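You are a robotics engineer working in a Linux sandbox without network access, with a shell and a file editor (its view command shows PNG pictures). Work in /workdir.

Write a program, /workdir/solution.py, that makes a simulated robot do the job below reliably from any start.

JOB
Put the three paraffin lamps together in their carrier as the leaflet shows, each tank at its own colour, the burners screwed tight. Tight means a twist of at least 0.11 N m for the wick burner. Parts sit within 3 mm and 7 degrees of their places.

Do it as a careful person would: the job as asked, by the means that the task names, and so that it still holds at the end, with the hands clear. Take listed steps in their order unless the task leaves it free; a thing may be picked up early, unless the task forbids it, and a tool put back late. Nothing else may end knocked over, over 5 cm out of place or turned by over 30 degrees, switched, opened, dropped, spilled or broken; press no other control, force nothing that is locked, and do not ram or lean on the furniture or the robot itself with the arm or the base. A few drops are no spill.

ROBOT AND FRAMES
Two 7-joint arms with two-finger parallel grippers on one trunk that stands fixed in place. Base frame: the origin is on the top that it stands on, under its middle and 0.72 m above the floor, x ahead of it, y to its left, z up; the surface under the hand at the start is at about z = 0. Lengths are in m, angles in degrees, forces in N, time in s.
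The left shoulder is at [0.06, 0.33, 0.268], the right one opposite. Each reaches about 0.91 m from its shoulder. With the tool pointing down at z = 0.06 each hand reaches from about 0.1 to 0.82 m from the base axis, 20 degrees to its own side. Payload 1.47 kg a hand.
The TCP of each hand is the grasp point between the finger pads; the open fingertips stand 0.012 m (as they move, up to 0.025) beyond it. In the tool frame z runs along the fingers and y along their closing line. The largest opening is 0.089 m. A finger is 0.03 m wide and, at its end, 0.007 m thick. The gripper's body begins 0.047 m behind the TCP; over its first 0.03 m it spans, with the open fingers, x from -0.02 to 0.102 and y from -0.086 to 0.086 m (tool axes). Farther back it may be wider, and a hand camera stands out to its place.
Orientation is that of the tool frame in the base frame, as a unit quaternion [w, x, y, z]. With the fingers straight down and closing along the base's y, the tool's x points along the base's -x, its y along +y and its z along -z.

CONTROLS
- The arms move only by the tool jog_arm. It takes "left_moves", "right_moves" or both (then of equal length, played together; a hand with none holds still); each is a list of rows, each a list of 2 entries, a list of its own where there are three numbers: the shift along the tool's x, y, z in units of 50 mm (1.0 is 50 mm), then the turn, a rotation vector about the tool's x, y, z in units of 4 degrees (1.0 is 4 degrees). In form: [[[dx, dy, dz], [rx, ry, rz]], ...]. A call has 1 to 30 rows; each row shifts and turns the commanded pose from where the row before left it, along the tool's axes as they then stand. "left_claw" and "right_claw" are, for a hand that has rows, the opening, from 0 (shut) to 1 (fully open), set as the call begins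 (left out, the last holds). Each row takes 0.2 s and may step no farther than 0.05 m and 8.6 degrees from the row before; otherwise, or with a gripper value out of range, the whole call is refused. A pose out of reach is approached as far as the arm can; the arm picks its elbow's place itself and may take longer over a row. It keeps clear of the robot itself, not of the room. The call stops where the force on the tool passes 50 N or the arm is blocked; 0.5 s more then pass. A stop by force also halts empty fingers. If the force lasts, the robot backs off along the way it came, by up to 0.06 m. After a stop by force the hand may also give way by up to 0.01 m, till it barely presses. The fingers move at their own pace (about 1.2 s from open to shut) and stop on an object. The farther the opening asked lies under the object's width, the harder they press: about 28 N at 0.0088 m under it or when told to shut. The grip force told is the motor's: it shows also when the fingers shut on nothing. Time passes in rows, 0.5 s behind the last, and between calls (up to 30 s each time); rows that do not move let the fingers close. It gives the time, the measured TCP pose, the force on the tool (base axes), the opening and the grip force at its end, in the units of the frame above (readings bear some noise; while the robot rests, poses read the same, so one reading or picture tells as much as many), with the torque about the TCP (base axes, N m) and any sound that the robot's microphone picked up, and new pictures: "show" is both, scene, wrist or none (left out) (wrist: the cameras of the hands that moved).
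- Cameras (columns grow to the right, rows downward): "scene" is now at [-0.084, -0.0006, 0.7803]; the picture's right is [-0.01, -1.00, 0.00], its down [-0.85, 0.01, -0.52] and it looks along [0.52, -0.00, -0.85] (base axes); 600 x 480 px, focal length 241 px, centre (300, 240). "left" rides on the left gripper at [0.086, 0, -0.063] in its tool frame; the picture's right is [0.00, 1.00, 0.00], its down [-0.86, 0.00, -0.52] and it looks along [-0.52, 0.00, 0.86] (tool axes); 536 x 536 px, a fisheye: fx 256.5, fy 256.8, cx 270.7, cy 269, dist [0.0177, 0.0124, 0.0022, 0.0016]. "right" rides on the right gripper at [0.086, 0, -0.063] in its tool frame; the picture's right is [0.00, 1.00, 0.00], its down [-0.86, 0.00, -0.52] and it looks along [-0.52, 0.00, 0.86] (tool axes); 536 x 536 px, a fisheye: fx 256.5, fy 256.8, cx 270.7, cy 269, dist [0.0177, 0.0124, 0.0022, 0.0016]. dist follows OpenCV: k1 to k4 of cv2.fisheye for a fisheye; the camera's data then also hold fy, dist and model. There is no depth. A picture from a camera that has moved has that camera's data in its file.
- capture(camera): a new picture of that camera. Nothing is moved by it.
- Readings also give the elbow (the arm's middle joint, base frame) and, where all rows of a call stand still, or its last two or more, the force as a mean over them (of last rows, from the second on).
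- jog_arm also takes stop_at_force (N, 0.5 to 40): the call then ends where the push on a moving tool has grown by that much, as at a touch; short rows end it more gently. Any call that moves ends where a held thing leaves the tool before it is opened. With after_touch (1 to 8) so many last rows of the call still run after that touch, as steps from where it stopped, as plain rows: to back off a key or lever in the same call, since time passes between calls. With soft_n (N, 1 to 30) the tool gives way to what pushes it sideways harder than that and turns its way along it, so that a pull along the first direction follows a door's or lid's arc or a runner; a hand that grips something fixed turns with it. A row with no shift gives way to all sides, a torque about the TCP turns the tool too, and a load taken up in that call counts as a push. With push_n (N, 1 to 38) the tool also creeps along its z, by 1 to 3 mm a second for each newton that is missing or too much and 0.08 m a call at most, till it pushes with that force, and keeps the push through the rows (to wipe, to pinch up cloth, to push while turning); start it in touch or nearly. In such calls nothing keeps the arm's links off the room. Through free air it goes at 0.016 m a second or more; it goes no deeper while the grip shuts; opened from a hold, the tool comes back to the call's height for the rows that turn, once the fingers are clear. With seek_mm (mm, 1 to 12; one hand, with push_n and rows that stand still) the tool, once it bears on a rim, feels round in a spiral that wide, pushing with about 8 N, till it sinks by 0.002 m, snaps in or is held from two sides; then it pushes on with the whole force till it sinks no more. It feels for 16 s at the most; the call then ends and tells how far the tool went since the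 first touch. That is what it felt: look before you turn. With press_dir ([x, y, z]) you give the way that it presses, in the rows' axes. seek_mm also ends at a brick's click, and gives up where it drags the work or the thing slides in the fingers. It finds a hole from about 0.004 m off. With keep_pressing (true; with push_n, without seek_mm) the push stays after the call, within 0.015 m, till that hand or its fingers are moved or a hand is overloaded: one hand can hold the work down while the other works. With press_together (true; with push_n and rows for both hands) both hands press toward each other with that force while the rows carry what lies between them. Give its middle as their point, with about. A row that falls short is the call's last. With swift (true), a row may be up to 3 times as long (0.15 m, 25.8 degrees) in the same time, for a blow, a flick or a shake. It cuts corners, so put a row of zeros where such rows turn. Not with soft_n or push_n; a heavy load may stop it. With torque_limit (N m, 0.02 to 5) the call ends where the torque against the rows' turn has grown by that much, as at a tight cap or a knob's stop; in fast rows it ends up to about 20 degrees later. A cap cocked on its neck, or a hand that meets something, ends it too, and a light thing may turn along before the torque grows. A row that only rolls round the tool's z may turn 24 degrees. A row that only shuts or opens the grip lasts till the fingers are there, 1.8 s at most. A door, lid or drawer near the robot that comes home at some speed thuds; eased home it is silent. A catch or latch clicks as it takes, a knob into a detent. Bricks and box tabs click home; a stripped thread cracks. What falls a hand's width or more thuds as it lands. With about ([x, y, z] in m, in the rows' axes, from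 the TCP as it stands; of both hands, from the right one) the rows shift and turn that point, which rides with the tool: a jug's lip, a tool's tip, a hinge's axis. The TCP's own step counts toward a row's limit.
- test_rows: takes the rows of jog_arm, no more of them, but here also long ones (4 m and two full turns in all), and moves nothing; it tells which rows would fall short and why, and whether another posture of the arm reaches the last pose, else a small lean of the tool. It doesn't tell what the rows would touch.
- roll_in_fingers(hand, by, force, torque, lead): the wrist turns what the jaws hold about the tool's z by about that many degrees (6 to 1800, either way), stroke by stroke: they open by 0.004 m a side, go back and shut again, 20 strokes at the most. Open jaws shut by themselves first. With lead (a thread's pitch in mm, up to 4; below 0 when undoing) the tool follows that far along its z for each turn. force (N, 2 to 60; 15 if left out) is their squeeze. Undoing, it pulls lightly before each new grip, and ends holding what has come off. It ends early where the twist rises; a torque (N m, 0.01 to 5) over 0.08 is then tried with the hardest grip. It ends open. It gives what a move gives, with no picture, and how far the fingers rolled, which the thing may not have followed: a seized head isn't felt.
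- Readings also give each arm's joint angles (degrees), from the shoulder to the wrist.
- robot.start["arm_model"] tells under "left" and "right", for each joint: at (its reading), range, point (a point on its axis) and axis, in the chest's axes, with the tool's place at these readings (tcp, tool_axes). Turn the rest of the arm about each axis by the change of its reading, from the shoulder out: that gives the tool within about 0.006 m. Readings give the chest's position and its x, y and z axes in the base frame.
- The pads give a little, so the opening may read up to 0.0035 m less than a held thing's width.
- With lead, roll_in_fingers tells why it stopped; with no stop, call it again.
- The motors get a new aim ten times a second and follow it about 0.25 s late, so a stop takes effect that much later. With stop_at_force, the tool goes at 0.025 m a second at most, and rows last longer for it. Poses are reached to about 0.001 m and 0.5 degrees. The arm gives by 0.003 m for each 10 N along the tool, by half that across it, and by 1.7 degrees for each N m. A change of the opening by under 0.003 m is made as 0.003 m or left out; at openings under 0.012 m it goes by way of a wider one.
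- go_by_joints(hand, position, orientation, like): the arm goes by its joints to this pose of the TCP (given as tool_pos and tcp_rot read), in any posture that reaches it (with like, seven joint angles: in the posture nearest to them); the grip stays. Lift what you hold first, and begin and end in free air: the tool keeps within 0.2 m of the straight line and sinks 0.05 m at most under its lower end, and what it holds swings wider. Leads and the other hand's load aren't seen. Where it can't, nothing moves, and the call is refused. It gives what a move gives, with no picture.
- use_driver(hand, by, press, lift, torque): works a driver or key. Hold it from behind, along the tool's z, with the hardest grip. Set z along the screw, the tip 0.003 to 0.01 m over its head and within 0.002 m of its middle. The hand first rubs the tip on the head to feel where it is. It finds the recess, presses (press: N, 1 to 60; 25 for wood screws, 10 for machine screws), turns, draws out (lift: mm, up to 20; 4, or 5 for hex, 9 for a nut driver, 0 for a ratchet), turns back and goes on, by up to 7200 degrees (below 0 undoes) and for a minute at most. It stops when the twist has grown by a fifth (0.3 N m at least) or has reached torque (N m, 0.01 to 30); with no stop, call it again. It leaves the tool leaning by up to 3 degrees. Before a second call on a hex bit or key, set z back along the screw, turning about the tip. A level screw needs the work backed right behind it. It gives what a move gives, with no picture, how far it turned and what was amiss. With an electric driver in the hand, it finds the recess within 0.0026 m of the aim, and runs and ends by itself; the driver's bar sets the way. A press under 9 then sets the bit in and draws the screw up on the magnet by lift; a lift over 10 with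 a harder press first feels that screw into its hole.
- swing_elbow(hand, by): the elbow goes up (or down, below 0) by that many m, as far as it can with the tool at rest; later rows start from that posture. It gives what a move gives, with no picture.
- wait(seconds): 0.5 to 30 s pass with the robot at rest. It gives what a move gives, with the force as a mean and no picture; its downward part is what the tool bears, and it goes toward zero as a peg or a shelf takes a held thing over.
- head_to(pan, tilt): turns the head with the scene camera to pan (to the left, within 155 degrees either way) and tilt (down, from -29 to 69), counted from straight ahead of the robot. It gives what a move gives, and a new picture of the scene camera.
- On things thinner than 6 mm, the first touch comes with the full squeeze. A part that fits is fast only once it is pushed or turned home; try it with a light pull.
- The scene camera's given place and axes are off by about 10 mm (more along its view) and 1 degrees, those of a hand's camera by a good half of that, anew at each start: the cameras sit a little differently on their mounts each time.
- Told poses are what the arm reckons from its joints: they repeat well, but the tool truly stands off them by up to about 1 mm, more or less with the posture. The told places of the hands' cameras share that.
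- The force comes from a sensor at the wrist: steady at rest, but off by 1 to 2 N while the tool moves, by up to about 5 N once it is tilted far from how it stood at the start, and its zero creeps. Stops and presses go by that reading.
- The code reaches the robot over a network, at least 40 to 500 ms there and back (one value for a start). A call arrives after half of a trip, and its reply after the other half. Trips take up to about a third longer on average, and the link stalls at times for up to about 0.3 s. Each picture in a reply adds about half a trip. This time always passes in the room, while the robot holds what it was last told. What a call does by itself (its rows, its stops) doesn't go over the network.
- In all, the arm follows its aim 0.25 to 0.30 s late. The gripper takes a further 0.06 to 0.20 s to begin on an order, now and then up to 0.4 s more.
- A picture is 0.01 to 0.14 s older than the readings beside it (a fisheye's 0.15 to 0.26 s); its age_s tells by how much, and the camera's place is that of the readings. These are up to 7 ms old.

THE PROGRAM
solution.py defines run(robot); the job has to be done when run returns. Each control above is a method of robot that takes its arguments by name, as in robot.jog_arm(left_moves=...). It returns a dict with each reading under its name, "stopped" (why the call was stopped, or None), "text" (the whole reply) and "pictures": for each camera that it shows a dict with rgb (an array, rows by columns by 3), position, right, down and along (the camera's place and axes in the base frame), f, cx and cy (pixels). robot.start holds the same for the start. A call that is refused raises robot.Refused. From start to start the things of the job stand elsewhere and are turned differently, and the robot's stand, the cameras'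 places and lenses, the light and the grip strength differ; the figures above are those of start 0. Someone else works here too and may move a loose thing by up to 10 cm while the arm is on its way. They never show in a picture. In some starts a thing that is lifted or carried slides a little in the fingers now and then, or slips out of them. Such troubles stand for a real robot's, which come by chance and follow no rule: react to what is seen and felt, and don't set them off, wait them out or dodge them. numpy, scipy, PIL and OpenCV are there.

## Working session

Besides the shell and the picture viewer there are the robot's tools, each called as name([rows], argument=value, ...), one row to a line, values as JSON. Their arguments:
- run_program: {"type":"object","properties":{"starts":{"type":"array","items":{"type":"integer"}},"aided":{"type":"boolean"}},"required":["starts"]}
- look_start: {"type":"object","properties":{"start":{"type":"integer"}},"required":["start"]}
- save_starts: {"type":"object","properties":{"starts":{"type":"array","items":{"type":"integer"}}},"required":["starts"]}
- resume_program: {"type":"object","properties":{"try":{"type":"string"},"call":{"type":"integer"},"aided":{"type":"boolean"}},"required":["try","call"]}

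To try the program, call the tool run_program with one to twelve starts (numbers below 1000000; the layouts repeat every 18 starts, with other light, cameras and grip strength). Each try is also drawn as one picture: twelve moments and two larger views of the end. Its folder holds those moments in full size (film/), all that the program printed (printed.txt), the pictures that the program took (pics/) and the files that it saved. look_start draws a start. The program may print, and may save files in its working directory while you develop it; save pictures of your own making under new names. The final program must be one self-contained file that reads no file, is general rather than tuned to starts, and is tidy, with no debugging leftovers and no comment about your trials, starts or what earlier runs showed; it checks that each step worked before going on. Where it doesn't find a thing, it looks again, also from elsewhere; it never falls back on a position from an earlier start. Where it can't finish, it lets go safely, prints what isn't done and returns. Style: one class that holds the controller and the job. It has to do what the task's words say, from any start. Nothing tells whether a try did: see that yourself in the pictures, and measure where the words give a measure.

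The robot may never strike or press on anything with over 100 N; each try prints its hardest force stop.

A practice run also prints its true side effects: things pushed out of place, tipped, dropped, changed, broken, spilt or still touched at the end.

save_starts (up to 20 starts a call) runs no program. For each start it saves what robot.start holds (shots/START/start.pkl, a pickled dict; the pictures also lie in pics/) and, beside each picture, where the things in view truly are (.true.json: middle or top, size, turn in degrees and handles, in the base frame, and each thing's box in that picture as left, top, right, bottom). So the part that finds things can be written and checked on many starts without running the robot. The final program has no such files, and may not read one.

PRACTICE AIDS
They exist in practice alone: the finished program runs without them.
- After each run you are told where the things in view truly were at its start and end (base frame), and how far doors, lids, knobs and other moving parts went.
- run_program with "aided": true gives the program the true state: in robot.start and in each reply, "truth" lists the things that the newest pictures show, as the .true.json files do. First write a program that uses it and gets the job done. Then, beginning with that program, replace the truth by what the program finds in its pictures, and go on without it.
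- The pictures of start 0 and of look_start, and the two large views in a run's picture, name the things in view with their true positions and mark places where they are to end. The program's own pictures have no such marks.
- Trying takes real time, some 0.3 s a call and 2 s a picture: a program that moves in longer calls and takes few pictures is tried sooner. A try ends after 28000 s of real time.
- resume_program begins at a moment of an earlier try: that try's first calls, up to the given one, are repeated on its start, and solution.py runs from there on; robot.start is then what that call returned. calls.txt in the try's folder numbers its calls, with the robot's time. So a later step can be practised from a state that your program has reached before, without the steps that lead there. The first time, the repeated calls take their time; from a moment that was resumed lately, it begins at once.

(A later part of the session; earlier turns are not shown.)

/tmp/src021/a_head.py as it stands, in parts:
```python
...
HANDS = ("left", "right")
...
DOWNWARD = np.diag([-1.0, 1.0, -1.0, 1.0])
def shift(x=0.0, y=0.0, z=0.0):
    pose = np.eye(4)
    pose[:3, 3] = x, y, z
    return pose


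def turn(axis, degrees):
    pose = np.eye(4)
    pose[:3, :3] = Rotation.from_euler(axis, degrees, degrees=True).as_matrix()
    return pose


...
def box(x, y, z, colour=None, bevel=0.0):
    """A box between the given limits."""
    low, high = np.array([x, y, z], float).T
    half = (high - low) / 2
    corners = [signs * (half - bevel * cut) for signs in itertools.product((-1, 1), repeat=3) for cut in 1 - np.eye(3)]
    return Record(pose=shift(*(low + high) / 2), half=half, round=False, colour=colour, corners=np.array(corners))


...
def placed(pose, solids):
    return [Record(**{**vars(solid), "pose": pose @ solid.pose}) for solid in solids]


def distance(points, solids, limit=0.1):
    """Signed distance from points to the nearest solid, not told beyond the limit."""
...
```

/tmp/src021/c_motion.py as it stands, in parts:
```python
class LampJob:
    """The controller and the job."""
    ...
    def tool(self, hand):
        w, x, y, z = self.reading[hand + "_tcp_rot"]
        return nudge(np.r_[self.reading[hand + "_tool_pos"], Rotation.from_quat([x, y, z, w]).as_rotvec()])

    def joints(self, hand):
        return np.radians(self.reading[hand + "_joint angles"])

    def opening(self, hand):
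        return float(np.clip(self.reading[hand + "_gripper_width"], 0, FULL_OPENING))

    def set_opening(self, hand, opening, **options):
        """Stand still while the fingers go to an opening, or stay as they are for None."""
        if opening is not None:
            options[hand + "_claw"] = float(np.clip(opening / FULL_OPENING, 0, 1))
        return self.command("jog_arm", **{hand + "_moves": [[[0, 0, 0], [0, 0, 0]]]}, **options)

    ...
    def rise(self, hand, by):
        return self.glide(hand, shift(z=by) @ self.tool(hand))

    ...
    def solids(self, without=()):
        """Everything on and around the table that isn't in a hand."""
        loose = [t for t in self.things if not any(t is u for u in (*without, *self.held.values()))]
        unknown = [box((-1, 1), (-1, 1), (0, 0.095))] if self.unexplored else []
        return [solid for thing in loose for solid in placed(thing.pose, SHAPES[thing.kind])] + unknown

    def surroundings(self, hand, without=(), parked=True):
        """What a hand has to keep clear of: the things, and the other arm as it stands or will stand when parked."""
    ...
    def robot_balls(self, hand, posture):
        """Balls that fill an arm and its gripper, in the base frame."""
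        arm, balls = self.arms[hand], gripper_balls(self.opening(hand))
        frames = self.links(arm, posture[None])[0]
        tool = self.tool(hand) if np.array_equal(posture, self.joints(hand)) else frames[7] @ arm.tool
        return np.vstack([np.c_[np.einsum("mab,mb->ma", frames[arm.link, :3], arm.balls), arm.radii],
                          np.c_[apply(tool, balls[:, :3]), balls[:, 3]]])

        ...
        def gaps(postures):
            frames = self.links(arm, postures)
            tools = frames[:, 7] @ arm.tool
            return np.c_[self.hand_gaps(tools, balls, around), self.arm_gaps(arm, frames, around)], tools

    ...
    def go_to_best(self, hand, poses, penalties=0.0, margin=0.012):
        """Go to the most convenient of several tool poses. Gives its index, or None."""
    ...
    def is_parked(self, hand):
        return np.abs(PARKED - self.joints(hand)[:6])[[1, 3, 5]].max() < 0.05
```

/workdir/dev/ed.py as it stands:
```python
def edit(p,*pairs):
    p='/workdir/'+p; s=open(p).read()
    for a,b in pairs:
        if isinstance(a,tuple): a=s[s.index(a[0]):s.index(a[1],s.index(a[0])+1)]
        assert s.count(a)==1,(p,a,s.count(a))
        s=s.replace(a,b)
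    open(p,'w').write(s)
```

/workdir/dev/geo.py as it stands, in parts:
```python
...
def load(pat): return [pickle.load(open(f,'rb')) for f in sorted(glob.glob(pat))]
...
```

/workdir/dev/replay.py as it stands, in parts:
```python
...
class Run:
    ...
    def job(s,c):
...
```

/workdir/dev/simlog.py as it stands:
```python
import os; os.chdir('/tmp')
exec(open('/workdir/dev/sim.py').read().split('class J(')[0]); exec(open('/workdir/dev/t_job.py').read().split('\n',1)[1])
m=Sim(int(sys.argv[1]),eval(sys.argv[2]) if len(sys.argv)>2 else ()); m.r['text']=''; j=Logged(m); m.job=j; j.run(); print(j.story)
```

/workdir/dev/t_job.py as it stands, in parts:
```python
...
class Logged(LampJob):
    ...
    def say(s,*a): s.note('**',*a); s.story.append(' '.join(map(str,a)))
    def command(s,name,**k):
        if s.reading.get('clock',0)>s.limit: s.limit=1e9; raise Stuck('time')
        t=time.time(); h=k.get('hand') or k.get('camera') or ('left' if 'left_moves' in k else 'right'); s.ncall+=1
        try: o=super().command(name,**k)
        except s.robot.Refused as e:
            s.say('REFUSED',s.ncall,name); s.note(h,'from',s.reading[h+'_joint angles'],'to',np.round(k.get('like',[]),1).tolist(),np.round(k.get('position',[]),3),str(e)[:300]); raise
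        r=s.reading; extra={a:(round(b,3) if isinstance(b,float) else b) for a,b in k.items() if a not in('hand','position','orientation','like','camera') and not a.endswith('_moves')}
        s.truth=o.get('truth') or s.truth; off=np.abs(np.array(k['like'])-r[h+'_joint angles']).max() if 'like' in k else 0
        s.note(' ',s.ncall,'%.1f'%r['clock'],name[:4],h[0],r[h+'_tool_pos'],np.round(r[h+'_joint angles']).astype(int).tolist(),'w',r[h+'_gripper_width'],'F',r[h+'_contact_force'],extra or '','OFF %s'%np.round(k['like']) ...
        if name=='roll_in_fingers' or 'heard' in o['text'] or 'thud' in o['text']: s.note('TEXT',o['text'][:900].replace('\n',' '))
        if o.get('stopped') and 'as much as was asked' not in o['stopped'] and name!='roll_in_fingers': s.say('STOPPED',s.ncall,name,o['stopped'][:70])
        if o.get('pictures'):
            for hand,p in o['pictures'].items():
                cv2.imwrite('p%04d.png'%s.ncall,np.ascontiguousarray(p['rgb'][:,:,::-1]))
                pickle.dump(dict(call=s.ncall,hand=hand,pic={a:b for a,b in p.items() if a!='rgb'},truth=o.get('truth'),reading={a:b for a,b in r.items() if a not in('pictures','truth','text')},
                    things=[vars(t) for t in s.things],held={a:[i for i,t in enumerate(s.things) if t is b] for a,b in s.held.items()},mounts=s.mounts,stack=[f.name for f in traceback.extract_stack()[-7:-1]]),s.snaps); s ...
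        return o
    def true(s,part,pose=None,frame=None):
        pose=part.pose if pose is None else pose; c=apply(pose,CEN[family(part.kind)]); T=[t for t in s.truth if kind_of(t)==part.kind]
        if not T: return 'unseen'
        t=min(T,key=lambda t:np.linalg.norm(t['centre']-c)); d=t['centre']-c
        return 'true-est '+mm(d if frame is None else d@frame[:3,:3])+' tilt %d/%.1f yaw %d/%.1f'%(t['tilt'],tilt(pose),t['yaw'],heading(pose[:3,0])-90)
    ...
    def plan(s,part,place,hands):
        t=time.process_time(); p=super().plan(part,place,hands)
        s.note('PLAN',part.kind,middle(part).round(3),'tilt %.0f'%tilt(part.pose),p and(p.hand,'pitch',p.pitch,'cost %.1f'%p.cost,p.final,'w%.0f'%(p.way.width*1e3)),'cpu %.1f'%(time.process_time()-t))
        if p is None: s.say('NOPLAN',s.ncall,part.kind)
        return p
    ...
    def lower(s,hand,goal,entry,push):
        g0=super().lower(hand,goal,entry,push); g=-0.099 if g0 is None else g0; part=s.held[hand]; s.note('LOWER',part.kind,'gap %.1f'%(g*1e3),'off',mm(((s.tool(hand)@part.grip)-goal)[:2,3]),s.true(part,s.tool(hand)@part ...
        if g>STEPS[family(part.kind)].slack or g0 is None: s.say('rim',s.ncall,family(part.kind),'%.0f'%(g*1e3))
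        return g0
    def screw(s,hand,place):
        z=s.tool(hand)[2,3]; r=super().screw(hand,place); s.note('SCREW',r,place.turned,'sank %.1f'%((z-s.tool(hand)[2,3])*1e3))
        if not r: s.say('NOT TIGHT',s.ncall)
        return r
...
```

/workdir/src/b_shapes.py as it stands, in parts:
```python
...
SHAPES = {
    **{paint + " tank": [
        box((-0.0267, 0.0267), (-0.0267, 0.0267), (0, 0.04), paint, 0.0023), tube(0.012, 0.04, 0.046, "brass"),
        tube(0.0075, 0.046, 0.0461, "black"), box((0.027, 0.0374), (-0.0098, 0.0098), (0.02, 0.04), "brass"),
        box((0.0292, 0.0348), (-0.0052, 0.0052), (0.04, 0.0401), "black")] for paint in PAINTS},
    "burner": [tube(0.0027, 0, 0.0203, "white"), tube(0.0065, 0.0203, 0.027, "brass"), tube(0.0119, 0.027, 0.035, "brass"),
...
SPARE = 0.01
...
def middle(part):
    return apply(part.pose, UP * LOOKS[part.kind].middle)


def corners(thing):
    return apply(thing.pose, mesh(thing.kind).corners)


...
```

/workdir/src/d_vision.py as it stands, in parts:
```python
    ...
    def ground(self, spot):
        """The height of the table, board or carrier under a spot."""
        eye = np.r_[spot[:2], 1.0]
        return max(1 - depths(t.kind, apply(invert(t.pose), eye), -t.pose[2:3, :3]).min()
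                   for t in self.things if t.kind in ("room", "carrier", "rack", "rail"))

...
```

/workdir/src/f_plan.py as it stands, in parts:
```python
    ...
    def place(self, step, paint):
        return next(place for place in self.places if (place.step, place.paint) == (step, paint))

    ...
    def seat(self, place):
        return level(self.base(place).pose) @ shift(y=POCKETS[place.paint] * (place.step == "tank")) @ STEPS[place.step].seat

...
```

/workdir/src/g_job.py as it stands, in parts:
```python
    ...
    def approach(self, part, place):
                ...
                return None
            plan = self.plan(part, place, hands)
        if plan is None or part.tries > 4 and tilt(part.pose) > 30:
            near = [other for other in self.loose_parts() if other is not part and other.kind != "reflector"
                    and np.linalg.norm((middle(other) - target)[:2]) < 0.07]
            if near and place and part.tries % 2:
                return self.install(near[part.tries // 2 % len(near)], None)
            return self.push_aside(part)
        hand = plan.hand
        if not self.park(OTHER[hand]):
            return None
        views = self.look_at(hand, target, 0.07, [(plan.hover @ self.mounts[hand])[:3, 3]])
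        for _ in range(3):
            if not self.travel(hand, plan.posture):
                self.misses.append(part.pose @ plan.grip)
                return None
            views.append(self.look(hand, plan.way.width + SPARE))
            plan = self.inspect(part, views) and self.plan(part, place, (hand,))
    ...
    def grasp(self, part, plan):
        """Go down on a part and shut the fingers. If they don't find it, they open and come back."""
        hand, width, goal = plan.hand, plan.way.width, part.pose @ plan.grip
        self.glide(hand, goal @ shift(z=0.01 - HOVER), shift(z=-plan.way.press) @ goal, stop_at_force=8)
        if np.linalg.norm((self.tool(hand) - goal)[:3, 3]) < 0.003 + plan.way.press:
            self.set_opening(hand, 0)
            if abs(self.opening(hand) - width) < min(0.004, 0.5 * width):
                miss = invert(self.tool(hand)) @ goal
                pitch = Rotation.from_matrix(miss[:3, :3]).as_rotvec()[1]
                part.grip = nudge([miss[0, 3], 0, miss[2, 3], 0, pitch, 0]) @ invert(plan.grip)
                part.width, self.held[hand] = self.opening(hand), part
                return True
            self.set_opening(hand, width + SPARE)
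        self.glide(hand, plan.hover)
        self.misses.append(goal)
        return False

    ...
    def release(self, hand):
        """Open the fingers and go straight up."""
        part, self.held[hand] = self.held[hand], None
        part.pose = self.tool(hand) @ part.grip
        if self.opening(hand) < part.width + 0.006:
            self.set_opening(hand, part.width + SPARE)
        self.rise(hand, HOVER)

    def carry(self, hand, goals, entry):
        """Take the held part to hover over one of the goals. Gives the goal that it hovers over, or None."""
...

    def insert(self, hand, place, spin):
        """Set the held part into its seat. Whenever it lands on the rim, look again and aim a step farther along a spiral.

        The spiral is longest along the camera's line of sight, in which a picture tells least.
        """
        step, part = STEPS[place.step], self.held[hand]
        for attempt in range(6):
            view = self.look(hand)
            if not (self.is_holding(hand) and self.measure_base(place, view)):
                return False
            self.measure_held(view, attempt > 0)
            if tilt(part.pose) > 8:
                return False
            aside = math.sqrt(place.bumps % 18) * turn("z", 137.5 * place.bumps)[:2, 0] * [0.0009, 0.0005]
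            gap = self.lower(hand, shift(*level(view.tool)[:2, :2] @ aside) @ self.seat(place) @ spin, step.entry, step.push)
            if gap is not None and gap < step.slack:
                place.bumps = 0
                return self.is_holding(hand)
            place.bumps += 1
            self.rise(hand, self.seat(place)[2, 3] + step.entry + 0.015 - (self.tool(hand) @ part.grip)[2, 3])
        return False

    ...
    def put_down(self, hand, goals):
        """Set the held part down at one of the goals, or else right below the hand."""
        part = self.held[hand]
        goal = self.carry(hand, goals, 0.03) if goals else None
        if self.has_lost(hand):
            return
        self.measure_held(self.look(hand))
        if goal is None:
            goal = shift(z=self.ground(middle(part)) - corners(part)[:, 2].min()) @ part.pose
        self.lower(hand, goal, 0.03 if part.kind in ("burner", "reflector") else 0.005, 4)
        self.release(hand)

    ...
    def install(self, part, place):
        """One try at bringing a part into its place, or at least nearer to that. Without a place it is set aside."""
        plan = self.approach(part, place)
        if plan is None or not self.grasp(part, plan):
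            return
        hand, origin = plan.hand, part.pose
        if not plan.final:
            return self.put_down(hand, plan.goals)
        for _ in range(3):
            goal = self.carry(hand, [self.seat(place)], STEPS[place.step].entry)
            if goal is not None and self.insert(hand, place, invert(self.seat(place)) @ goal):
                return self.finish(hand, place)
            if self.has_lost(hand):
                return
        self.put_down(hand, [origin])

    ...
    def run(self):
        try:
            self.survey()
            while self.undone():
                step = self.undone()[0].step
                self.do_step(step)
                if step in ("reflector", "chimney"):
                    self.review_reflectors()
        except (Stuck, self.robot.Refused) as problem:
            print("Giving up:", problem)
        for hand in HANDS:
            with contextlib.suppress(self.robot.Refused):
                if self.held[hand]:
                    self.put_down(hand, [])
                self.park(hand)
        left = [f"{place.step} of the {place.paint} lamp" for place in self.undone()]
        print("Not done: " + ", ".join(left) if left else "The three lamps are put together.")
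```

```bash
cd /workdir; cat > /tmp/s2.py <<'E'
import pickle,glob,numpy as np,collections
np.set_printoptions(precision=1,suppress=True,linewidth=200)
S=collections.defaultdict(list)
for f in sorted(glob.glob('/workdir/runs/026_*/trials.pkl')):
    for o in pickle.load(open(f,'rb')): S[o['variant'] if len(o['gaps'])>1 else '-'].append(o)
for v,L in S.items():
    g=[[round(float(x)*1e3) for x in o['gaps']] for o in L]
    up=[(o['before']['reflector'][1],o['after']['reflector'][1]) for o in L if 'reflector' in o['before'] and 'reflector' in o['after'] and o['before']['reflector'][1]<3]
    print(v,len(L),'ok1',sum(x[min(1,len(x)-1)]<4 for x in g),'ok2',sum(x[-1]<4 for x in g),'t %.1f'%np.mean([o['took'] for o in L]),'tilt after',np.bincount([o['after']['chimney'][1] for o in L]),'refl',up)
    print('    ',[x for x in g if len(x)>2 or v in 'CD'])
L=S['A']+S['B']
seen=set()
for o in L:
    for st,t in o['texts']:
        k=(st or t)[:60]
        if k not in seen and len(seen)<6: seen.add(k); print(st,'||',t[:330].replace('\n',' '))
print(S['D'][0]['texts'])
E
python3 /tmp/s2.py; grep -n -B3 -A3 "STOPPED\|NOROUTE" runs/026_start1032/log.txt | grep -v "seek\|sank" | cut -c1-260 | head -24; grep -n "50 N\|passe" runs/026_start1032/log.txt | cut -c1-400 | head
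```

```text
- 43 ok1 43 ok2 43 t 0.0 tilt after [15 15  8  4  1] refl [(1, 1), (2, 2), (0, 0), (0, 5), (0, 0), (0, 5), (1, 1), (0, 0), (0, 0)]
     []
B 22 ok1 20 ok2 22 t 9.8 tilt after [3 8 4 1 4 2] refl [(2, 2), (0, 5), (0, 5), (0, 0), (0, 2), (0, 5), (1, 5)]
     [[19, 7, 1], [18, 13, 0]]
D 28 ok1 17 ok2 18 t 6.6 tilt after [ 5 15  5  2  1] refl [(2, 3), (0, 0), (0, 0), (0, 0)]
     [[19, 1], [18, 0], [18, 0], [6, 2], [19, 6, 6], [8, 2], [18, 17, 16], [18, 17, 17], [18, 1], [22, 0], [17, 0], [25, 3], [17, 17, 0], [18, 0], [18, 0], [18, 0], [18, 18, 18], [17, 0], [6, 6, 6], [19, 0], [22, 22, 22], [18, 18, 18], [19, 19, 19], [18, 18, 18], [6, 1], [25, 20, 20], [18, 0], [19, 1]]
A 44 ok1 38 ok2 44 t 12.5 tilt after [ 7 21 11  5] refl [(0, 5), (0, 5), (1, 5), (0, 4), (0, 5), (0, 0), (2, 3), (0, 5)]
     [[24, 7, 1], [18, 6, 0], [19, 6, 1], [23, 6, 0], [23, 7, 1], [22, 9, 2]]
C 7 ok1 4 ok2 6 t 4.6 tilt after [0 3 3 0 0 1] refl []
     [[7, 1], [18, 0], [26, 15, 6], [6, 4, 0], [18, 17, 1], [20, 2], [7, 1]]
None || clock: 588.6 left_tool_pos: [0.4851, 0.3501, 0.5168] left_tcp_rot: [-0.026, -0.576, 0.814, -0.069] left_contact_force: [0.1, -0.1, -0.4] left_mean force: [0.06, 0.15, -0.38] left_ft_torque: [0.01, 0.02, -0.01] left_gripper_width: 0.0641 left_finger_force: 0.0 left_joint angles: [89.8, -10.0, -85.3, 68.2, -2.2, 109.9, -105.9] lef
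stopped in row 1 (right hand): it sank and bears again, or is held from two sides; the commanded pose is now the measured one || clock: 613.0 left_tool_pos: [0.4851, 0.3501, 0.5168] left_tcp_rot: [-0.026, -0.576, 0.814, -0.069] left_contact_force: [0.1, 0.3, -0.6] left_mean force: [0.02, 0.19, -0.42] left_ft_torque: [-0.06, 0.01, -0.01] left_gripper_width: 0.0641 left_finger_force: 0.0 left_joint angles: [89.8, -10.1, -85.3, 68.2, -2.2, 109.9, -105.9] lef
None || clock: 415.4 left_tool_pos: [0.4854, 0.35, 0.5167] left_tcp_rot: [-0.037, -0.702, 0.709, -0.06] left_contact_force: [0.0, 0.5, -0.5] left_mean force: [0.07, 0.5, -0.41] left_ft_torque: [-0.1, 0.01, 0.0] left_gripper_width: 0.0636 left_finger_force: 0.1 left_joint angles: [92.1, -9.4, -88.2, 67.6, -1.7, 110.4, -87.5] left_elbow: 
None || clock: 457.6 left_tool_pos: [0.4854, 0.35, 0.5167] left_tcp_rot: [-0.037, -0.702, 0.709, -0.06] left_contact_force: [-0.1, 0.5, -0.5] left_mean force: [0.01, 0.47, -0.49] left_ft_torque: [-0.09, -0.03, 0.0] left_gripper_width: 0.0636 left_finger_force: 0.0 left_joint angles: [92.1, -9.5, -88.2, 67.6, -1.7, 110.4, -87.5] left_elb
None || clock: 433.5 left_tool_pos: [0.4854, 0.3501, 0.5164] left_tcp_rot: [0.039, 0.719, -0.691, 0.061] left_contact_force: [0.2, -0.1, 0.4] left_mean force: [0.23, -0.27, 0.6] left_ft_torque: [0.02, 0.05, -0.02] left_gripper_width: 0.0372 left_finger_force: 0.1 left_joint angles: [90.7, -9.3, -87.1, 68.0, -1.4, 110.0, -84.8] left_elbo
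None || clock: 429.4 left_tool_pos: [0.4852, 0.3492, 0.5167] left_tcp_rot: [0.073, 0.96, 0.271, -0.001] left_contact_force: [-0.4, 0.4, 0.3] left_mean force: [-0.4, 0.45, 0.27] left_ft_torque: [-0.07, -0.08, 0.01] left_gripper_width: 0.0367 left_finger_force: 0.1 left_joint angles: [88.3, -7.8, -86.4, 68.4, 0.2, 109.7, 33.4] left_elbow:
[(None, 'clock: 560.9\nleft_tool_pos: [0.4851, 0.3501, 0.5168]\nleft_tcp_rot: [-0.026, -0.576, 0.814, -0.069]\nleft_contact_force: [-0.1, 0.2, -0.5]\nleft_mean force: [0.07, 0.1, -0.45]\nleft_ft_torque: [-0.04, -0.02, 0.0]\nleft_gripper_width: 0.0641\nleft_finger_force: 0.1\nleft_joint angles: [89.8, -10.0, -85.3, 68.2, -2.2, 109.9, -105.9]\nleft_elbow: [0.1119, 0.3769, 0.5571]\nright_tool_pos: [0.2553, -0.1286, 0.1709]\nright_tcp_rot: [0.0, 0.941, -0.34, 0.002]\nright_contact_force: [0.6, -1.4, 5.9]\nright_mean force: [0.53, -1.07, 3.46]\nright_ft_torque: [-0.01, 0.08, 0.01]\nright_gripper_width: 0.03\nright_finger_f')]
1-  1 2.5 jog_ l [0.4623, -0.0168, 0.3292] [30, 11, 12, 87, -2, 82, -138] w 0.0889 F [0.0, -0.1, -0.2]    
2-  2 5.1 go_b r [0.1929, -0.7074, 0.3307] [-62, -14, -9, 114, 0, 81, 110] w 0.0889 F [-0.4, -0.5, -0.8]  OFF [-18, -13, -29, 100, 0, 89, 108] stopped (right hand): the force on the tool passed its limit at 58 N (the readings are from after the stop); the comm
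3:** STOPPED 2 go_by_joints stopped (right hand): the force on the tool passed its limit at 58 N (
4:** NOROUTE 2 right
5-[ 90.  -8. -88.  68.   0. 110. 108.]
6-  3 6.7 go_b l [0.2498, -0.0001, 0.3297] [37, -20, 19, 119, 7, 80, -126] w 0.0889 F [-0.1, 0.0, -0.3]    
7-  4 7.7 jog_ l [0.2498, 0.0001, 0.3297] [37, -20, 19, 119, 7, 80, -126] w 0.0889 F [-0.1, 0.3, 0.0] {'show': 'wrist'}   
--
211-  142 394.8 jog_ r [0.2577, -0.1786, 0.2019] [11, -49, 23, 158, 18, 70, 100] w 0.0304 F [0.0, 0.0, -0.9]    
212-  143 398.0 jog_ r [0.2576, -0.179, 0.1888] [12, -49, 24, 160, 18, 68, 100] w 0.0304 F [-0.5, 0.0, 0.1] {'stop_at_force': 4}  stopped in row 12 (right hand): the force on the tool changed by as much as was asked; the commanded pose now lies on the row's li
215-  145 402.5 jog_ r [0.2586, -0.1789, 0.1704] [12, -47, 25, 162, 20, 64, 100] w 0.0301 F [-0.6, -0.1, 0.2] {'show': 'wrist', 'right_claw': 0.0}   
216-TRIAL 0 B [np.float64(0.018760736992428445), np.float64(0.0003602253823797863)] 3.6000000000000227
217-  146 403.8 jog_ r [0.2581, -0.1795, 0.2103] [11, -50, 22, 157, 18, 72, 100] w 0.0301 F [-0.5, 0.3, -0.3]    
--
247-  165 472.1 jog_ r [0.2557, -0.1774, 0.2001] [10, -50, 24, 158, 19, 71, 99] w 0.0301 F [-0.4, 0.0, -0.6]    
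248-  166 477.2 jog_ r [0.2567, -0.1772, 0.1749] [10, -48, 26, 161, 21, 66, 99] w 0.0301 F [-0.5, -0.4, 0.3] {'stop_at_force': 4}  stopped in row 22 (right hand): the force on the tool changed by as much as was asked; the commanded pose now lies on the row's l
251-  168 484.2 jog_ r [0.2547, -0.1789, 0.1693] [11, -50, 26, 163, 22, 64, 100] w 0.0301 F [-0.6, -0.4, 0.5] {'show': 'wrist', 'right_claw': 0.0}   
252-TRIAL 4 B [np.float64(0.005999728007684557), np.float64(0.000414475901050676)] 6.100000000000023
253-  169 485.5 jog_ r [0.2552, -0.1796, 0.2093] [10, -52, 24, 158, 20, 72, 100] w 0.0301 F [-0.3, -0.1, -0.6]    
--
257-  171 488.0 jog_ r [0.2578, -0.1789, 0.2003] [10, -50, 24, 158, 19, 70, 99] w 0.0301 F [-0.5, -0.1, -0.5]    
258-  172 491.6 jog_ r [0.2583, -0.1784, 0.1868] [10, -49, 25, 160, 20, 68, 99] w 0.0301 F [-0.8, -0.4, 0.6] {'stop_at_force': 4}  stopped in row 14 (right hand): the force on the tool changed by as much as was asked; the commanded pose now lies on the row's l
262-  175 514.5 jog_ r [0.2565, -0.1768, 0.1691] [10, -48, 27, 162, 21, 64, 98] w 0.0301 F [0.2, -1.3, 3.1] {'show': 'wrist', 'right_claw': 0.0}   
263-TRIAL 5 A [np.float64(0.017902331487020876), np.float64(0.005701574661444372), np.float64(0.0002105861676899301)] 21.899999999999977
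2:  2 5.1 go_b r [0.1929, -0.7074, 0.3307] [-62, -14, -9, 114, 0, 81, 110] w 0.0889 F [-0.4, -0.5, -0.8]  OFF [-18, -13, -29, 100, 0, 89, 108] stopped (right hand): the force on the tool passed its limit at 58 N (the readings are from after the stop); the commanded pose is now the measured one 
3:** STOPPED 2 go_by_joints stopped (right hand): the force on the tool passed its limit at 58 N (
```

```bash
cd /workdir; for s in 1016 1023 1030 1032; do tail -14 runs/026_start$s/log.txt | cut -c1-230; echo; done
```

```text
  266 677.3 jog_ r [0.2546, -0.1297, 0.1696] [10, -42, 34, 157, 25, 62, 65] w 0.0295 F [0.0, -0.8, 6.1] {'push_n': 6, 'soft_n': 2}   
  267 678.2 jog_ r [0.2546, -0.1297, 0.1696] [10, -42, 34, 157, 25, 62, 65] w 0.0295 F [0.2, -0.9, 6.0] {'show': 'wrist', 'right_claw': 0.0}   
TRIAL 11 D [np.float64(0.017853866167144378), np.float64(-0.0004438603570497829)] 4.699999999999932
  268 679.5 jog_ r [0.2539, -0.1303, 0.2072] [10, -45, 31, 152, 23, 70, 65] w 0.0295 F [0.7, -0.1, -0.6]    
  269 680.5 jog_ r [0.254, -0.1301, 0.207] [10, -45, 31, 152, 23, 69, 65] w 0.0295 F [0.4, -0.3, -0.8] {'show': 'wrist', 'right_claw': 0.0}   
HELD chimney prior: true-est [0.8 -0.1 -1.0] tilt 0/0.3 yaw 140/-70.1 | moved [0.1 0.0 -0.6] foot [0.0 0.0 -0.6] like 0.51 swung 0.0
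  270 682.5 jog_ r [0.256, -0.128, 0.1519] [10, -39, 36, 158, 25, 58, 65] w 0.0331 F [-5.4, -5.2, 27.2]    
  271 685.9 jog_ r [0.2558, -0.1286, 0.1349] [11, -38, 37, 161, 27, 54, 65] w 0.0408 F [0.2, 0.2, -0.6] {'stop_at_force': 4}  stopped in row 13 (right hand): the force on the tool changed by as much as was asked; the commanded pos
LOWER chimney gap 8.1 off [2.4 1.9] true-est [0.5 -0.1 34.6] tilt 0/0.4 yaw 140/-69.9
** rim 271 chimney 8
  272 687.2 jog_ r [0.256, -0.1293, 0.1953] [10, -44, 32, 154, 23, 67, 65] w 0.0408 F [-0.2, 0.4, -1.3]    
  273 689.0 go_b r [0.3241, -0.1152, 0.3732] [39, -32, -9, 126, 15, 81, 66] w 0.0408 F [0.5, 0.3, -0.6]    
  274 690.6 go_b r [0.4405, -0.2238, 0.4436] [60, -18, -46, 96, 9, 96, 63] w 0.0408 F [0.0, 0.2, -0.9]    
  275 692.4 go_b r [0.4846, -0.3497, 0.5169] [89, -8, -88, 68, 0, 110, 65] w 0.0408 F [0.2, -0.1, -1.4]    

  208 525.2 jog_ r [0.2562, -0.183, 0.1855] [24, -46, 12, 161, 10, 66, 108] w 0.0299 F [-1.3, 0.3, 5.2] {'push_n': 6, 'soft_n': 2}   
  209 529.8 jog_ r [0.2563, -0.1829, 0.1855] [24, -46, 12, 161, 10, 66, 108] w 0.0299 F [-1.5, 0.6, 5.4] {'push_n': 6, 'soft_n': 2}   
  210 530.6 jog_ r [0.2563, -0.1829, 0.1855] [24, -46, 12, 161, 10, 66, 108] w 0.0299 F [-1.2, 0.3, 5.7] {'show': 'wrist', 'right_claw': 0.0}   
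TRIAL 11 D [np.float64(0.01771526091127694), np.float64(0.017417829056238218), np.float64(0.017417819162313206)] 9.199999999999932
  211 531.5 jog_ r [0.255, -0.1835, 0.2047] [24, -48, 12, 158, 9, 70, 108] w 0.0299 F [-0.5, 0.6, -0.3]    
  212 532.3 jog_ r [0.2551, -0.1833, 0.2047] [24, -48, 12, 158, 9, 69, 108] w 0.0299 F [-0.7, 0.4, -0.2] {'show': 'wrist', 'right_claw': 0.0}   
HELD chimney prior: true-est [0.0 -0.2 -0.4] tilt 1/0.7 yaw -8/-9.9 | moved [0.3 -0.0 -0.7] foot [0.3 -0.0 -0.7] like 0.49 swung 0.0
  213 533.8 jog_ r [0.2589, -0.181, 0.153] [24, -43, 14, 165, 11, 58, 108] w 0.0328 F [-8.1, -3.8, 33.3]    
  214 536.0 jog_ r [0.2578, -0.1809, 0.1437] [24, -42, 14, 166, 12, 56, 107] w 0.0367 F [-1.6, 0.5, 2.2] {'stop_at_force': 4}  stopped in row 8 (right hand): the force on the tool changed by as much as was asked; the commanded pos
LOWER chimney gap 18.8 off [3.3 2.9] true-est [1.1 -2.3 24.7] tilt 1/0.3 yaw -8/-9.8
** rim 214 chimney 19
  215 537.2 jog_ r [0.2574, -0.1825, 0.2037] [22, -46, 13, 158, 10, 69, 107] w 0.0367 F [-0.8, -0.1, -0.3]    
  216 539.0 go_b r [0.3959, -0.21, 0.3879] [52, -26, -35, 113, 6, 90, 106] w 0.0367 F [-0.9, 0.1, -0.2]    
  217 540.8 go_b r [0.4853, -0.3496, 0.517] [92, -8, -90, 68, 0, 110, 107] w 0.0367 F [-0.4, 0.6, -0.4]    

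  214 544.8 jog_ r [0.2573, 0.0123, 0.1666] [28, -9, 33, 135, 2, 55, 140] w 0.0305 F [-2.0, 0.9, 5.8] {'push_n': 6, 'soft_n': 2}   
  215 545.6 jog_ r [0.2573, 0.0123, 0.1666] [28, -9, 33, 135, 2, 55, 140] w 0.0305 F [-1.9, 1.0, 5.7] {'show': 'wrist', 'right_claw': 0.0}   
TRIAL 11 D [np.float64(0.022481224172103353), np.float64(0.0003765029333818032)] 4.599999999999909
  216 546.8 jog_ r [0.2569, 0.0111, 0.2032] [28, -12, 32, 132, 3, 62, 138] w 0.0305 F [-0.1, 0.2, -0.5]    
  217 547.6 jog_ r [0.2569, 0.0114, 0.2031] [28, -12, 32, 132, 3, 62, 138] w 0.0305 F [-0.2, 0.4, -0.4] {'show': 'wrist', 'right_claw': 0.0}   
HELD chimney prior: true-est [-1.5 -0.9 -0.2] tilt 2/0.4 yaw -44/-30.2 | moved [0.2 -0.0 -0.6] foot [0.2 -0.0 -0.6] like 0.44 swung 0.0
  218 549.2 jog_ r [0.257, 0.0174, 0.1508] [27, -7, 34, 136, 1, 52, 141] w 0.0335 F [-8.0, -2.5, 31.1]    
  219 551.2 jog_ r [0.2567, 0.016, 0.144] [27, -6, 34, 137, 0, 51, 142] w 0.0372 F [-0.6, 0.8, 2.1] {'stop_at_force': 4}  stopped in row 7 (right hand): the force on the tool changed by as much as was asked; the commanded pose now
LOWER chimney gap 21.0 off [0.0 5.2] true-est [0.7 -0.0 22.6] tilt 1/0.4 yaw -45/-30.0
** rim 219 chimney 21
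  220 552.4 jog_ r [0.2572, 0.0154, 0.204] [27, -11, 33, 130, 3, 62, 139] w 0.0372 F [0.0, 0.4, -0.6]    
  221 554.0 go_b r [0.3849, -0.0386, 0.3417] [46, -10, -5, 110, 3, 78, 138] w 0.0372 F [0.1, 0.3, -0.7]    
  222 555.6 go_b r [0.4747, -0.1814, 0.4427] [70, -9, -48, 89, 1, 94, 139] w 0.0372 F [-0.3, 0.4, -0.6]    
  223 557.2 go_b r [0.4854, -0.3499, 0.517] [90, -7, -89, 68, 1, 110, 138] w 0.0372 F [0.0, 0.3, -0.8]    

  210 613.4 jog_ r [0.2548, -0.1782, 0.1913] [9, -51, 26, 160, 22, 69, 98] w 0.0304 F [-0.7, -0.2, -0.5] {'stop_at_force': 4}  stopped in row 8 (right hand): the force on the tool changed by as much as was asked; the commanded pos
  211 618.1 jog_ r [0.2543, -0.1786, 0.1691] [9, -50, 28, 163, 23, 65, 98] w 0.0304 F [0.4, -0.6, -0.3] {'push_n': 6, 'soft_n': 2}   
  212 619.1 jog_ r [0.2545, -0.1787, 0.169] [9, -50, 28, 163, 23, 65, 98] w 0.0304 F [0.3, -0.4, -0.6] {'show': 'wrist', 'right_claw': 0.0}   
TRIAL 11 D [np.float64(0.0254702414937253), np.float64(0.0032737219824511693)] 4.7000000000000455
  213 620.4 jog_ r [0.2543, -0.179, 0.2057] [8, -52, 26, 157, 20, 72, 98] w 0.0304 F [-0.2, 0.3, -0.6]    
  214 621.3 jog_ r [0.2544, -0.1788, 0.2055] [8, -52, 26, 158, 20, 72, 98] w 0.0304 F [-0.5, 0.0, -0.7] {'show': 'wrist', 'right_claw': 0.0}   
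HELD chimney prior: true-est [0.2 0.8 -0.3] tilt 2/0.2 yaw -44/-50.0 | moved [1.0 -0.1 -0.4] foot [1.0 -0.1 -0.4] like 0.46 swung 0.0
  215 622.9 jog_ r [0.257, -0.1749, 0.1507] [9, -47, 30, 164, 24, 60, 98] w 0.0336 F [-8.7, -3.5, 33.3]    
  216 625.5 jog_ r [0.2557, -0.1765, 0.1384] [9, -46, 31, 166, 25, 58, 98] w 0.0395 F [-0.7, 0.0, -0.4] {'stop_at_force': 4}  stopped in row 9 (right hand): the force on the tool changed by as much as was asked; the commanded pose
LOWER chimney gap 15.6 off [1.6 2.3] true-est [-0.4 -1.7 29.0] tilt 0/0.3 yaw -44/-50.0
** rim 216 chimney 16
  217 626.8 jog_ r [0.2556, -0.178, 0.1986] [8, -50, 26, 158, 21, 71, 98] w 0.0395 F [-0.6, 0.1, -0.5]    
  218 628.8 go_b r [0.3776, -0.1968, 0.4153] [45, -28, -28, 113, 12, 91, 96] w 0.0395 F [-0.8, -0.1, -0.3]    
  219 631.0 go_b r [0.4855, -0.3502, 0.5173] [90, -7, -88, 68, 0, 110, 97] w 0.0395 F [-0.9, -0.1, -0.6]    
```

```bash
cd /workdir; for k in dome reflector burner; do python3 dev/chim.py 021,026 $k | grep -v "first\|total" | sed 's/off.*tilt/tilt/' | cut -c1-120; done; grep -h "LOWER .* tank" runs/02[16]_*/log.txt | awk '{print int($5)}' | sort -n | uniq -c | tr '\n' ';'; head -12 runs/026_start7/log.txt | cut -c1-200; grep -c . runs/026_start*/log.txt | head -2; for s in 7 15 132 1016 1023 1045 1032 1030 1041 1022; do echo $s $(sed -n 1,8p runs/026_start$s/log.txt | awk '{print $3 $4}' | tr '\n' ' '); done
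```

```text
021 installs 33 attempts [0, 33]
026 installs 12 attempts [0, 12]
021 installs 57 attempts [0, 55, 1, 1]
    start134 red tilt 1 gaps [22, 5]
    start135 red tilt 0 gaps [14, 15, 0]
026 installs 13 attempts [0, 13]
021 installs 33 attempts [0, 33]
026 installs 12 attempts [0, 12]
     44 0;      1 1;      2 8;  1 2.2 jog_ l [0.5199, -0.0098, 0.3303] [21, 21, 21, 75, -7, 86, -139] w 0.0888 F [0.2, 0.1, 0.3]    
  2 3.8 jog_ r [0.4367, -0.4898, 0.3306] [-70, -19, 40, 114, 12, 80, 146] w 0.0888 F [0.2, 0.5, -0.4]    
  3 6.9 go_b r [0.4547, -0.4342, 0.4456] [-17, -15, -2, 99, 8, 90, 146] w 0.0888 F [0.2, 0.4, 0.0]    
  4 8.8 go_b r [0.4715, -0.4032, 0.4896] [34, -11, -44, 83, 5, 100, 145] w 0.0888 F [0.3, 0.5, 0.2]    
  5 10.8 go_b r [0.4858, -0.3497, 0.517] [89, -7, -88, 68, 1, 110, 146] w 0.0888 F [0.2, 0.3, 0.0]    
  6 12.8 go_b l [0.2499, -0.0, 0.3301] [33, -21, 22, 119, 8, 80, -128] w 0.0888 F [-0.1, 0.2, -0.1]    
  7 13.8 jog_ l [0.2498, -0.0, 0.3301] [33, -21, 22, 119, 8, 80, -128] w 0.0888 F [0.1, 0.0, 0.1] {'show': 'wrist'}   
  8 16.4 go_b l [0.4185, 0.1366, 0.4528] [59, -14, -31, 93, 5, 95, -128] w 0.0888 F [-0.2, 0.1, -0.1]    
  9 18.4 go_b l [0.4852, 0.3509, 0.517] [90, -10, -86, 68, -2, 110, -126] w 0.0888 F [-0.1, 0.4, 0.2]    
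  10 21.5 go_b r [0.4324, -0.4092, 0.3817] [48, -24, -53, 104, -5, 95, 40] w 0.0888 F [0.1, 0.3, 0.3]    
  11 24.4 go_b r [0.3335, -0.4115, 0.2901] [10, -41, -19, 140, -13, 80, -64] w 0.0888 F [-0.2, 0.2, 0.2]    
  12 25.3 jog_ r [0.3335, -0.4116, 0.2901] [10, -41, -20, 140, -13, 80, -64] w 0.0888 F [-0.2, 0.1, 0.1] {'show': 'wrist'}   
runs/026_start1016/log.txt:412
runs/026_start1022/log.txt:328
7 jog_l jog_r go_br go_br go_br go_bl jog_l go_bl
15 jog_l go_br go_br go_br go_bl jog_l go_bl go_bl
132 jog_l jog_r go_br go_br go_br go_bl jog_l go_bl
1016 jog_l jog_r go_br go_bl jog_l go_bl go_bl go_br
1023 jog_l go_br go_br go_br go_br go_bl jog_l go_bl
1045 jog_l jog_r go_br go_br go_br go_bl jog_l go_bl
1032 jog_l go_br 2go_by_joints 2right -8.-88. go_bl jog_l jog_r
1030 jog_l jog_r go_bl go_bl go_br go_br go_br go_br
1041 jog_l jog_r go_bl go_bl go_br go_br jog_r go_br
1022 jog_l jog_r go_br go_br go_br go_bl jog_l go_bl
```

```bash
cd /workdir; export OMP_NUM_THREADS=1 OPENBLAS_NUM_THREADS=1; python3 - <<'E'
exec(open('dev/ed.py').read())
edit('src/c_motion.py',('''        """Everything on and around the table that isn't in a hand."""
''','''        """Everything on and around the table that isn't in a hand, and the space that hasn't been seen to be free."""
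'''),('''        unknown = [box((-1, 1), (-1, 1), (0, 0.095))] if self.unexplored else []
''','''        unknown = [box((-1, 1), (-1, 1), (0, 0.095))] if self.unexplored else []
        if self.room.pose is None:
            unknown += [box((-3, 3), (-3, -0.5), (-3, 3)), box((0.39, 1), (-1, 1), (0, 0.27))]
'''),('''    def set_opening(self, hand, opening, **options):''','''    def set_opening(self, hand, opening, rows=1, **options):'''),
('''[[[0, 0, 0], [0, 0, 0]]]}, **options)''','''[[[0, 0, 0], [0, 0, 0]]] * rows}, **options)'''))
edit('src/g_job.py',('''                part.width, self.held[hand] = self.opening(hand), part
''','''                part.width, part.origin, self.held[hand] = self.opening(hand), part.pose, part
'''),('''        if self.opening(hand) < part.width + 0.006:
            self.set_opening(hand, part.width + SPARE)
''','''        self.set_opening(hand, max(part.width + SPARE, self.opening(hand) + 0.004))
'''),('''    def insert(self, hand, place, spin):''','''    def ease_in(self, hand, goal, feel):
        """Press on with a yielding hand, or feel round, so that the held part slips off a rim. Gives its height over the goal."""
        means = {"push_n": 4, "seek_mm": 3} if feel else {"push_n": 8, "soft_n": 2, "rows": 20}
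        self.set_opening(hand, None, press_dir=(-self.tool(hand)[2, :3]).tolist(), **means)
        return (self.tool(hand) @ self.held[hand].grip)[2, 3] - goal[2, 3]

    def insert(self, hand, place, spin):'''),
('''        The spiral is longest along the camera's line of sight, in which a picture tells least.
''','''        The spiral is longest along the camera's line of sight, in which a picture tells least. A chimney fits closely,
        so it is eased in. Feeling round shakes the lamp, and is kept for later tries.
'''),
('''            if gap is not None and gap < step.slack:
''','''            for feel in (False, True, True)[:1 if place.bumps < 2 else 3]:
                if part.kind == "chimney" and gap is not None and step.slack <= gap < step.entry + 0.002:
                    gap = self.ease_in(hand, self.seat(place), feel)
            if gap is not None and gap < step.slack:
'''),('''        """Set the held part down at one of the goals, or else right below the hand."""
        part = self.held[hand]
        goal = self.carry(hand, goals, 0.03) if goals else None
''','''        """Set the held part down at one of the goals, or else on whatever is right below the hand."""
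        part = self.held[hand]
        goal, entry = self.carry(hand, goals, 0.03), 0.03 if part.kind in ("burner", "reflector") else 0.005
'''),('''            goal = shift(z=self.ground(middle(part)) - corners(part)[:, 2].min()) @ part.pose
        self.lower(hand, goal, 0.03 if part.kind in ("burner", "reflector") else 0.005, 4)
''','''            entry = corners(part)[:, 2].min() - self.ground(middle(part))
            goal = shift(z=-entry) @ part.pose
        self.lower(hand, goal, entry, 4)
'''),('''        hand, origin = plan.hand, part.pose
''','''        hand = plan.hand
'''),('''        self.put_down(hand, [origin])''','''        self.put_down(hand, [part.origin])'''),('''                    self.put_down(hand, [])''','''                    self.put_down(hand, [self.held[hand].origin])'''))
edit('dev/t_job.py',('''    def screw(s,hand,place):''','''    def ease_in(s,hand,goal,feel):
        g=super().ease_in(hand,goal,feel); s.say('feel' if feel else 'press','%.0f'%(g*1e3)); return g
    def screw(s,hand,place):'''),("'as much as was asked' not in o['stopped']","'as much as was asked' not in o['stopped'] and 'bears again' not in o['stopped']"))
E
awk 'length>132' src/*.py; cat dev/mock.py | head -50
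```

```text
import pickle,numpy as np
from scipy.spatial.transform import Rotation
class Mock:
    class Refused(Exception): pass
    def __init__(s,n):
        s.start=pickle.load(open(f'/workdir/shots/{n}/start.pkl','rb')); s.r={k:v for k,v in s.start.items() if k!='pictures'}; s.n=0; s.r['stopped']=None
    def go_by_joints(s,hand,position,orientation,like):
        s.n+=1; s.r=dict(s.r); s.r[hand+'_tool_pos']=position; s.r[hand+'_tcp_rot']=orientation; s.r[hand+'_joint angles']=np.round(like,1).tolist(); return s.r
    def jog_arm(s,**k):
        s.n+=1; s.r=dict(s.r)
        for h in('left','right'):
            if h+'_claw' in k: s.r[h+'_gripper_width']=k[h+'_claw']*0.089
            if h+'_moves' not in k: continue
            T=s.job.tool(h); q=s.job.joints(h)[None]
            for d,r in k[h+'_moves']:
                M=np.eye(4); M[:3,3]=np.array(d)*0.05; M[:3,:3]=Rotation.from_rotvec(np.array(r)*4,degrees=True).as_matrix(); T=T@M; q,_=s.job.solve(s.job.arms[h],T[None],q,6)
            x,y,z,w=Rotation.from_matrix(T[:3,:3]).as_quat(); s.r[h+'_tool_pos']=T[:3,3].tolist(); s.r[h+'_tcp_rot']=[w,x,y,z]; s.r[h+'_joint angles']=np.degrees(q[0]).round(1).tolist()
        return s.r
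    def capture(s,camera): return {'pictures':{camera:dict(rgb=np.zeros((2,2,3),np.uint8))}}
```

```bash
cd /workdir; export OMP_NUM_THREADS=1 OPENBLAS_NUM_THREADS=1; python3 - <<'E'
exec(open('dev/ed.py').read())
edit('src/g_job.py',('''self.carry(hand, goals, 0.03), 0.03 if part.kind in ("burner", "reflector") else 0.005
''','''self.carry(hand, goals, 0.03), 0.03
'''))
E
cat > /tmp/f1.py <<'E'
exec(open('/workdir/dev/replay.py').read())
from mock import Mock
import time
names=sorted(int(p.split('/')[-2]) for p in glob.glob('/workdir/shots/*/start.pkl'))[int(sys.argv[1])::2]
for n in names:
    class M(Mock):
        def go_by_joints(s,hand,**k):
            a=s.job.joints(hand); r=super().go_by_joints(hand,**k); b=s.job.joints(hand)
            for q in np.linspace(a,b,12)[1:]:
                B=s.job.robot_balls(hand,q+1e-9); B=B[B[:,2]>0.2]; s.gaps.append((distance(B[:,:3],solids,0.2)-B[:,3]).min())
            return r
    m=M(n); m.gaps=[]; j=m.job=LampJob(m)
    t=[t for t in json.load(open(f'/workdir/shots/{n}/pics/000_scene.true.json'))['things'] if 'carrier' in t['name']]
    c={x%18:None for x in()}
    if not t: continue
    P=shift(*t[0]['centre'][:2]); solids=placed(P,SHAPES['room'])+placed(P@shift(0.133),SHAPES['leaflet'])
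    for hand in HANDS:
        if j.tool(hand)[2,3]<0.32: j.rise(hand,0.33-j.tool(hand)[2,3])
    B=j.robot_balls('right',j.joints('right')); B=B[B[:,2]>0.2]; g0=(distance(B[:,:3],solids,0.2)-B[:,3]).min(); y0=j.tool('right')[1,3]; t0=time.time()
    i=j.go_to_best('left',[shift(0.25,0,0.33)@turn('z',yaw)@DOWNWARD for yaw in(0,30,-30)])
    print(n,'y0 %.2f g0 %.3f'%(y0,g0),'min %.3f'%min(m.gaps,default=9),'parked',j.is_parked('right'),i,'%.0fs'%(time.time()-t0),flush=True)
E
(python3 /tmp/f1.py 0 > /tmp/f10.txt 2>&1 & python3 /tmp/f1.py 1 > /tmp/f11.txt 2>&1; wait); cat /tmp/f10.txt /tmp/f11.txt | awk '$7<0.05 || $9=="False" || $10=="None"'; cat /tmp/f10.txt /tmp/f11.txt | wc -l
```

```text
0 y0 -0.27 g0 0.012 min 0.012 parked True 2 0s
2 y0 -0.15 g0 0.020 min 0.020 parked True 2 0s
6 y0 -0.71 g0 -0.079 min 0.143 parked False 0 0s
10 y0 -0.23 g0 0.029 min 0.029 parked True 2 0s
16 y0 -0.14 g0 0.044 min 0.044 parked True 2 0s
1008 y0 -0.27 g0 0.014 min 0.014 parked True 2 0s
1010 y0 -0.10 g0 0.047 min 0.047 parked True 2 0s
1014 y0 -0.71 g0 -0.079 min 0.143 parked False 0 0s
1018 y0 -0.23 g0 0.030 min 0.030 parked True 2 0s
1020 y0 -0.12 g0 0.026 min 0.026 parked True 2 0s
1026 y0 -0.24 g0 0.034 min 0.034 parked True 2 0s
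1028 y0 -0.13 g0 0.067 min 0.048 parked True 2 0s
1032 y0 -0.71 g0 -0.079 min 0.082 parked False 0 0s
1034 y0 -0.66 g0 -0.081 min -0.081 parked True 2 0s
1036 y0 -0.19 g0 0.022 min 0.022 parked True 2 0s
1038 y0 -0.14 g0 0.024 min 0.024 parked True 2 0s
1046 y0 -0.11 g0 0.041 min 0.041 parked True 2 0s
1048 y0 -0.26 g0 0.011 min 0.011 parked True 2 0s
1054 y0 -0.18 g0 0.027 min 0.027 parked True 2 0s
1058 y0 -0.31 g0 0.023 min 0.023 parked True 0 0s
1060 y0 -0.19 g0 0.040 min 0.040 parked True 2 0s
1064 y0 -0.11 g0 0.042 min 0.042 parked True 2 0s
1066 y0 -0.31 g0 0.039 min 0.039 parked True 2 0s
5 y0 -0.11 g0 0.044 min 0.044 parked True 2 0s
9 y0 -0.28 g0 0.032 min 0.032 parked True 2 0s
11 y0 -0.26 g0 0.041 min 0.041 parked True 2 0s
15 y0 -0.73 g0 0.001 min 0.083 parked False 0 0s
17 y0 -0.26 g0 0.041 min 0.041 parked True 2 0s
1009 y0 -0.58 g0 -0.003 min -0.003 parked True 0 0s
1011 y0 -0.16 g0 0.008 min 0.008 parked True 2 0s
1017 y0 -0.26 g0 0.041 min 0.041 parked True 2 0s
1019 y0 -0.22 g0 0.009 min 0.009 parked True 0 0s
1023 y0 -0.73 g0 0.001 min 0.085 parked False 0 0s
1027 y0 -0.26 g0 0.044 min 0.044 parked True 0 0s
1029 y0 -0.15 g0 0.012 min 0.012 parked True 2 0s
1041 y0 -0.73 g0 0.000 min 0.083 parked False 0 0s
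1047 y0 -0.13 g0 0.020 min 0.020 parked True 2 0s
1049 y0 -0.12 g0 0.022 min 0.022 parked True 2 0s
1055 y0 -0.29 g0 0.026 min 0.026 parked True 0 0s
1067 y0 -0.11 g0 0.045 min 0.045 parked True 2 0s
78
```

```bash
cd /workdir; export OMP_NUM_THREADS=1 OPENBLAS_NUM_THREADS=1; (timeout 500 python3 dev/sim.py 24 "{3:'drop',9:'slide'}" > /tmp/sa.txt 2>&1 & timeout 500 python3 dev/sim.py 31 "{5:'move',14:'drop'}" > /tmp/sb.txt 2>&1; wait); tail -5 /tmp/sa.txt /tmp/sb.txt | cut -c1-200; cat src/[a-z]_*.py dev/t_job.py > solution.py; python3 -c "import solution"; rm -rf /tmp/src027; cp -r src /tmp/src027
```

```text
tail: option used in invalid context -- 5
```

```bash
cd /workdir; for f in /tmp/sa.txt /tmp/sb.txt; do tail -n 6 $f | cut -c1-200; done
```

```text
  blue blue tank OK 4;  green green tank OK 4;   EVENT drop red tank
     now at [0.4916 0.2786 0.    ] 0
 NOROUTE left [ 36. -22.  -7. 156.  -3.  45. 121.] [ 66.  -4.  -8. 147.  -1.  37. 149.] SEARCH {'red tank': 1} -> {}
  red red tank -- 4;  red red tank OK 4;  blue burner OK 3;  green burner OK 3;  red burner OK 3;   EVENT slide dome
  red dome OK 4;  green dome OK 4;  blue dome -- 3;  blue dome OK 4;  red reflector OK 3;  green reflector OK 3;  blue reflector OK 3;  red chimney OK 4;  green chimney OK 4;  blue chimney OK 4;The th
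seated 15 calls 377 pics 88 cpu 214
 SEARCH {'burner': 1} -> {}
  green burner -- 4;  green burner -- 4;  green burner OK 3;  red burner OK 3;  red dome OK 4;  green dome OK 4;  blue dome -- 3;   EVENT drop dome
     now at [ 0.4915 -0.3555  0.    ] 0
 NOROUTE right [ 35.  -9. -21. 128.  -4.  60.  95.] [ 59.  -7.   1. 139.   0.  48. 100.] SEARCH {'dome': 1} -> {}
  blue dome -- 4;  blue dome OK 4;  red reflector OK 3;  green reflector OK 3;  blue reflector OK 3;  red chimney OK 4;  green chimney OK 4;  blue chimney -- 3;  blue chimney OK 21;The three lamps are
seated 15 calls 574 pics 118 cpu 281
```

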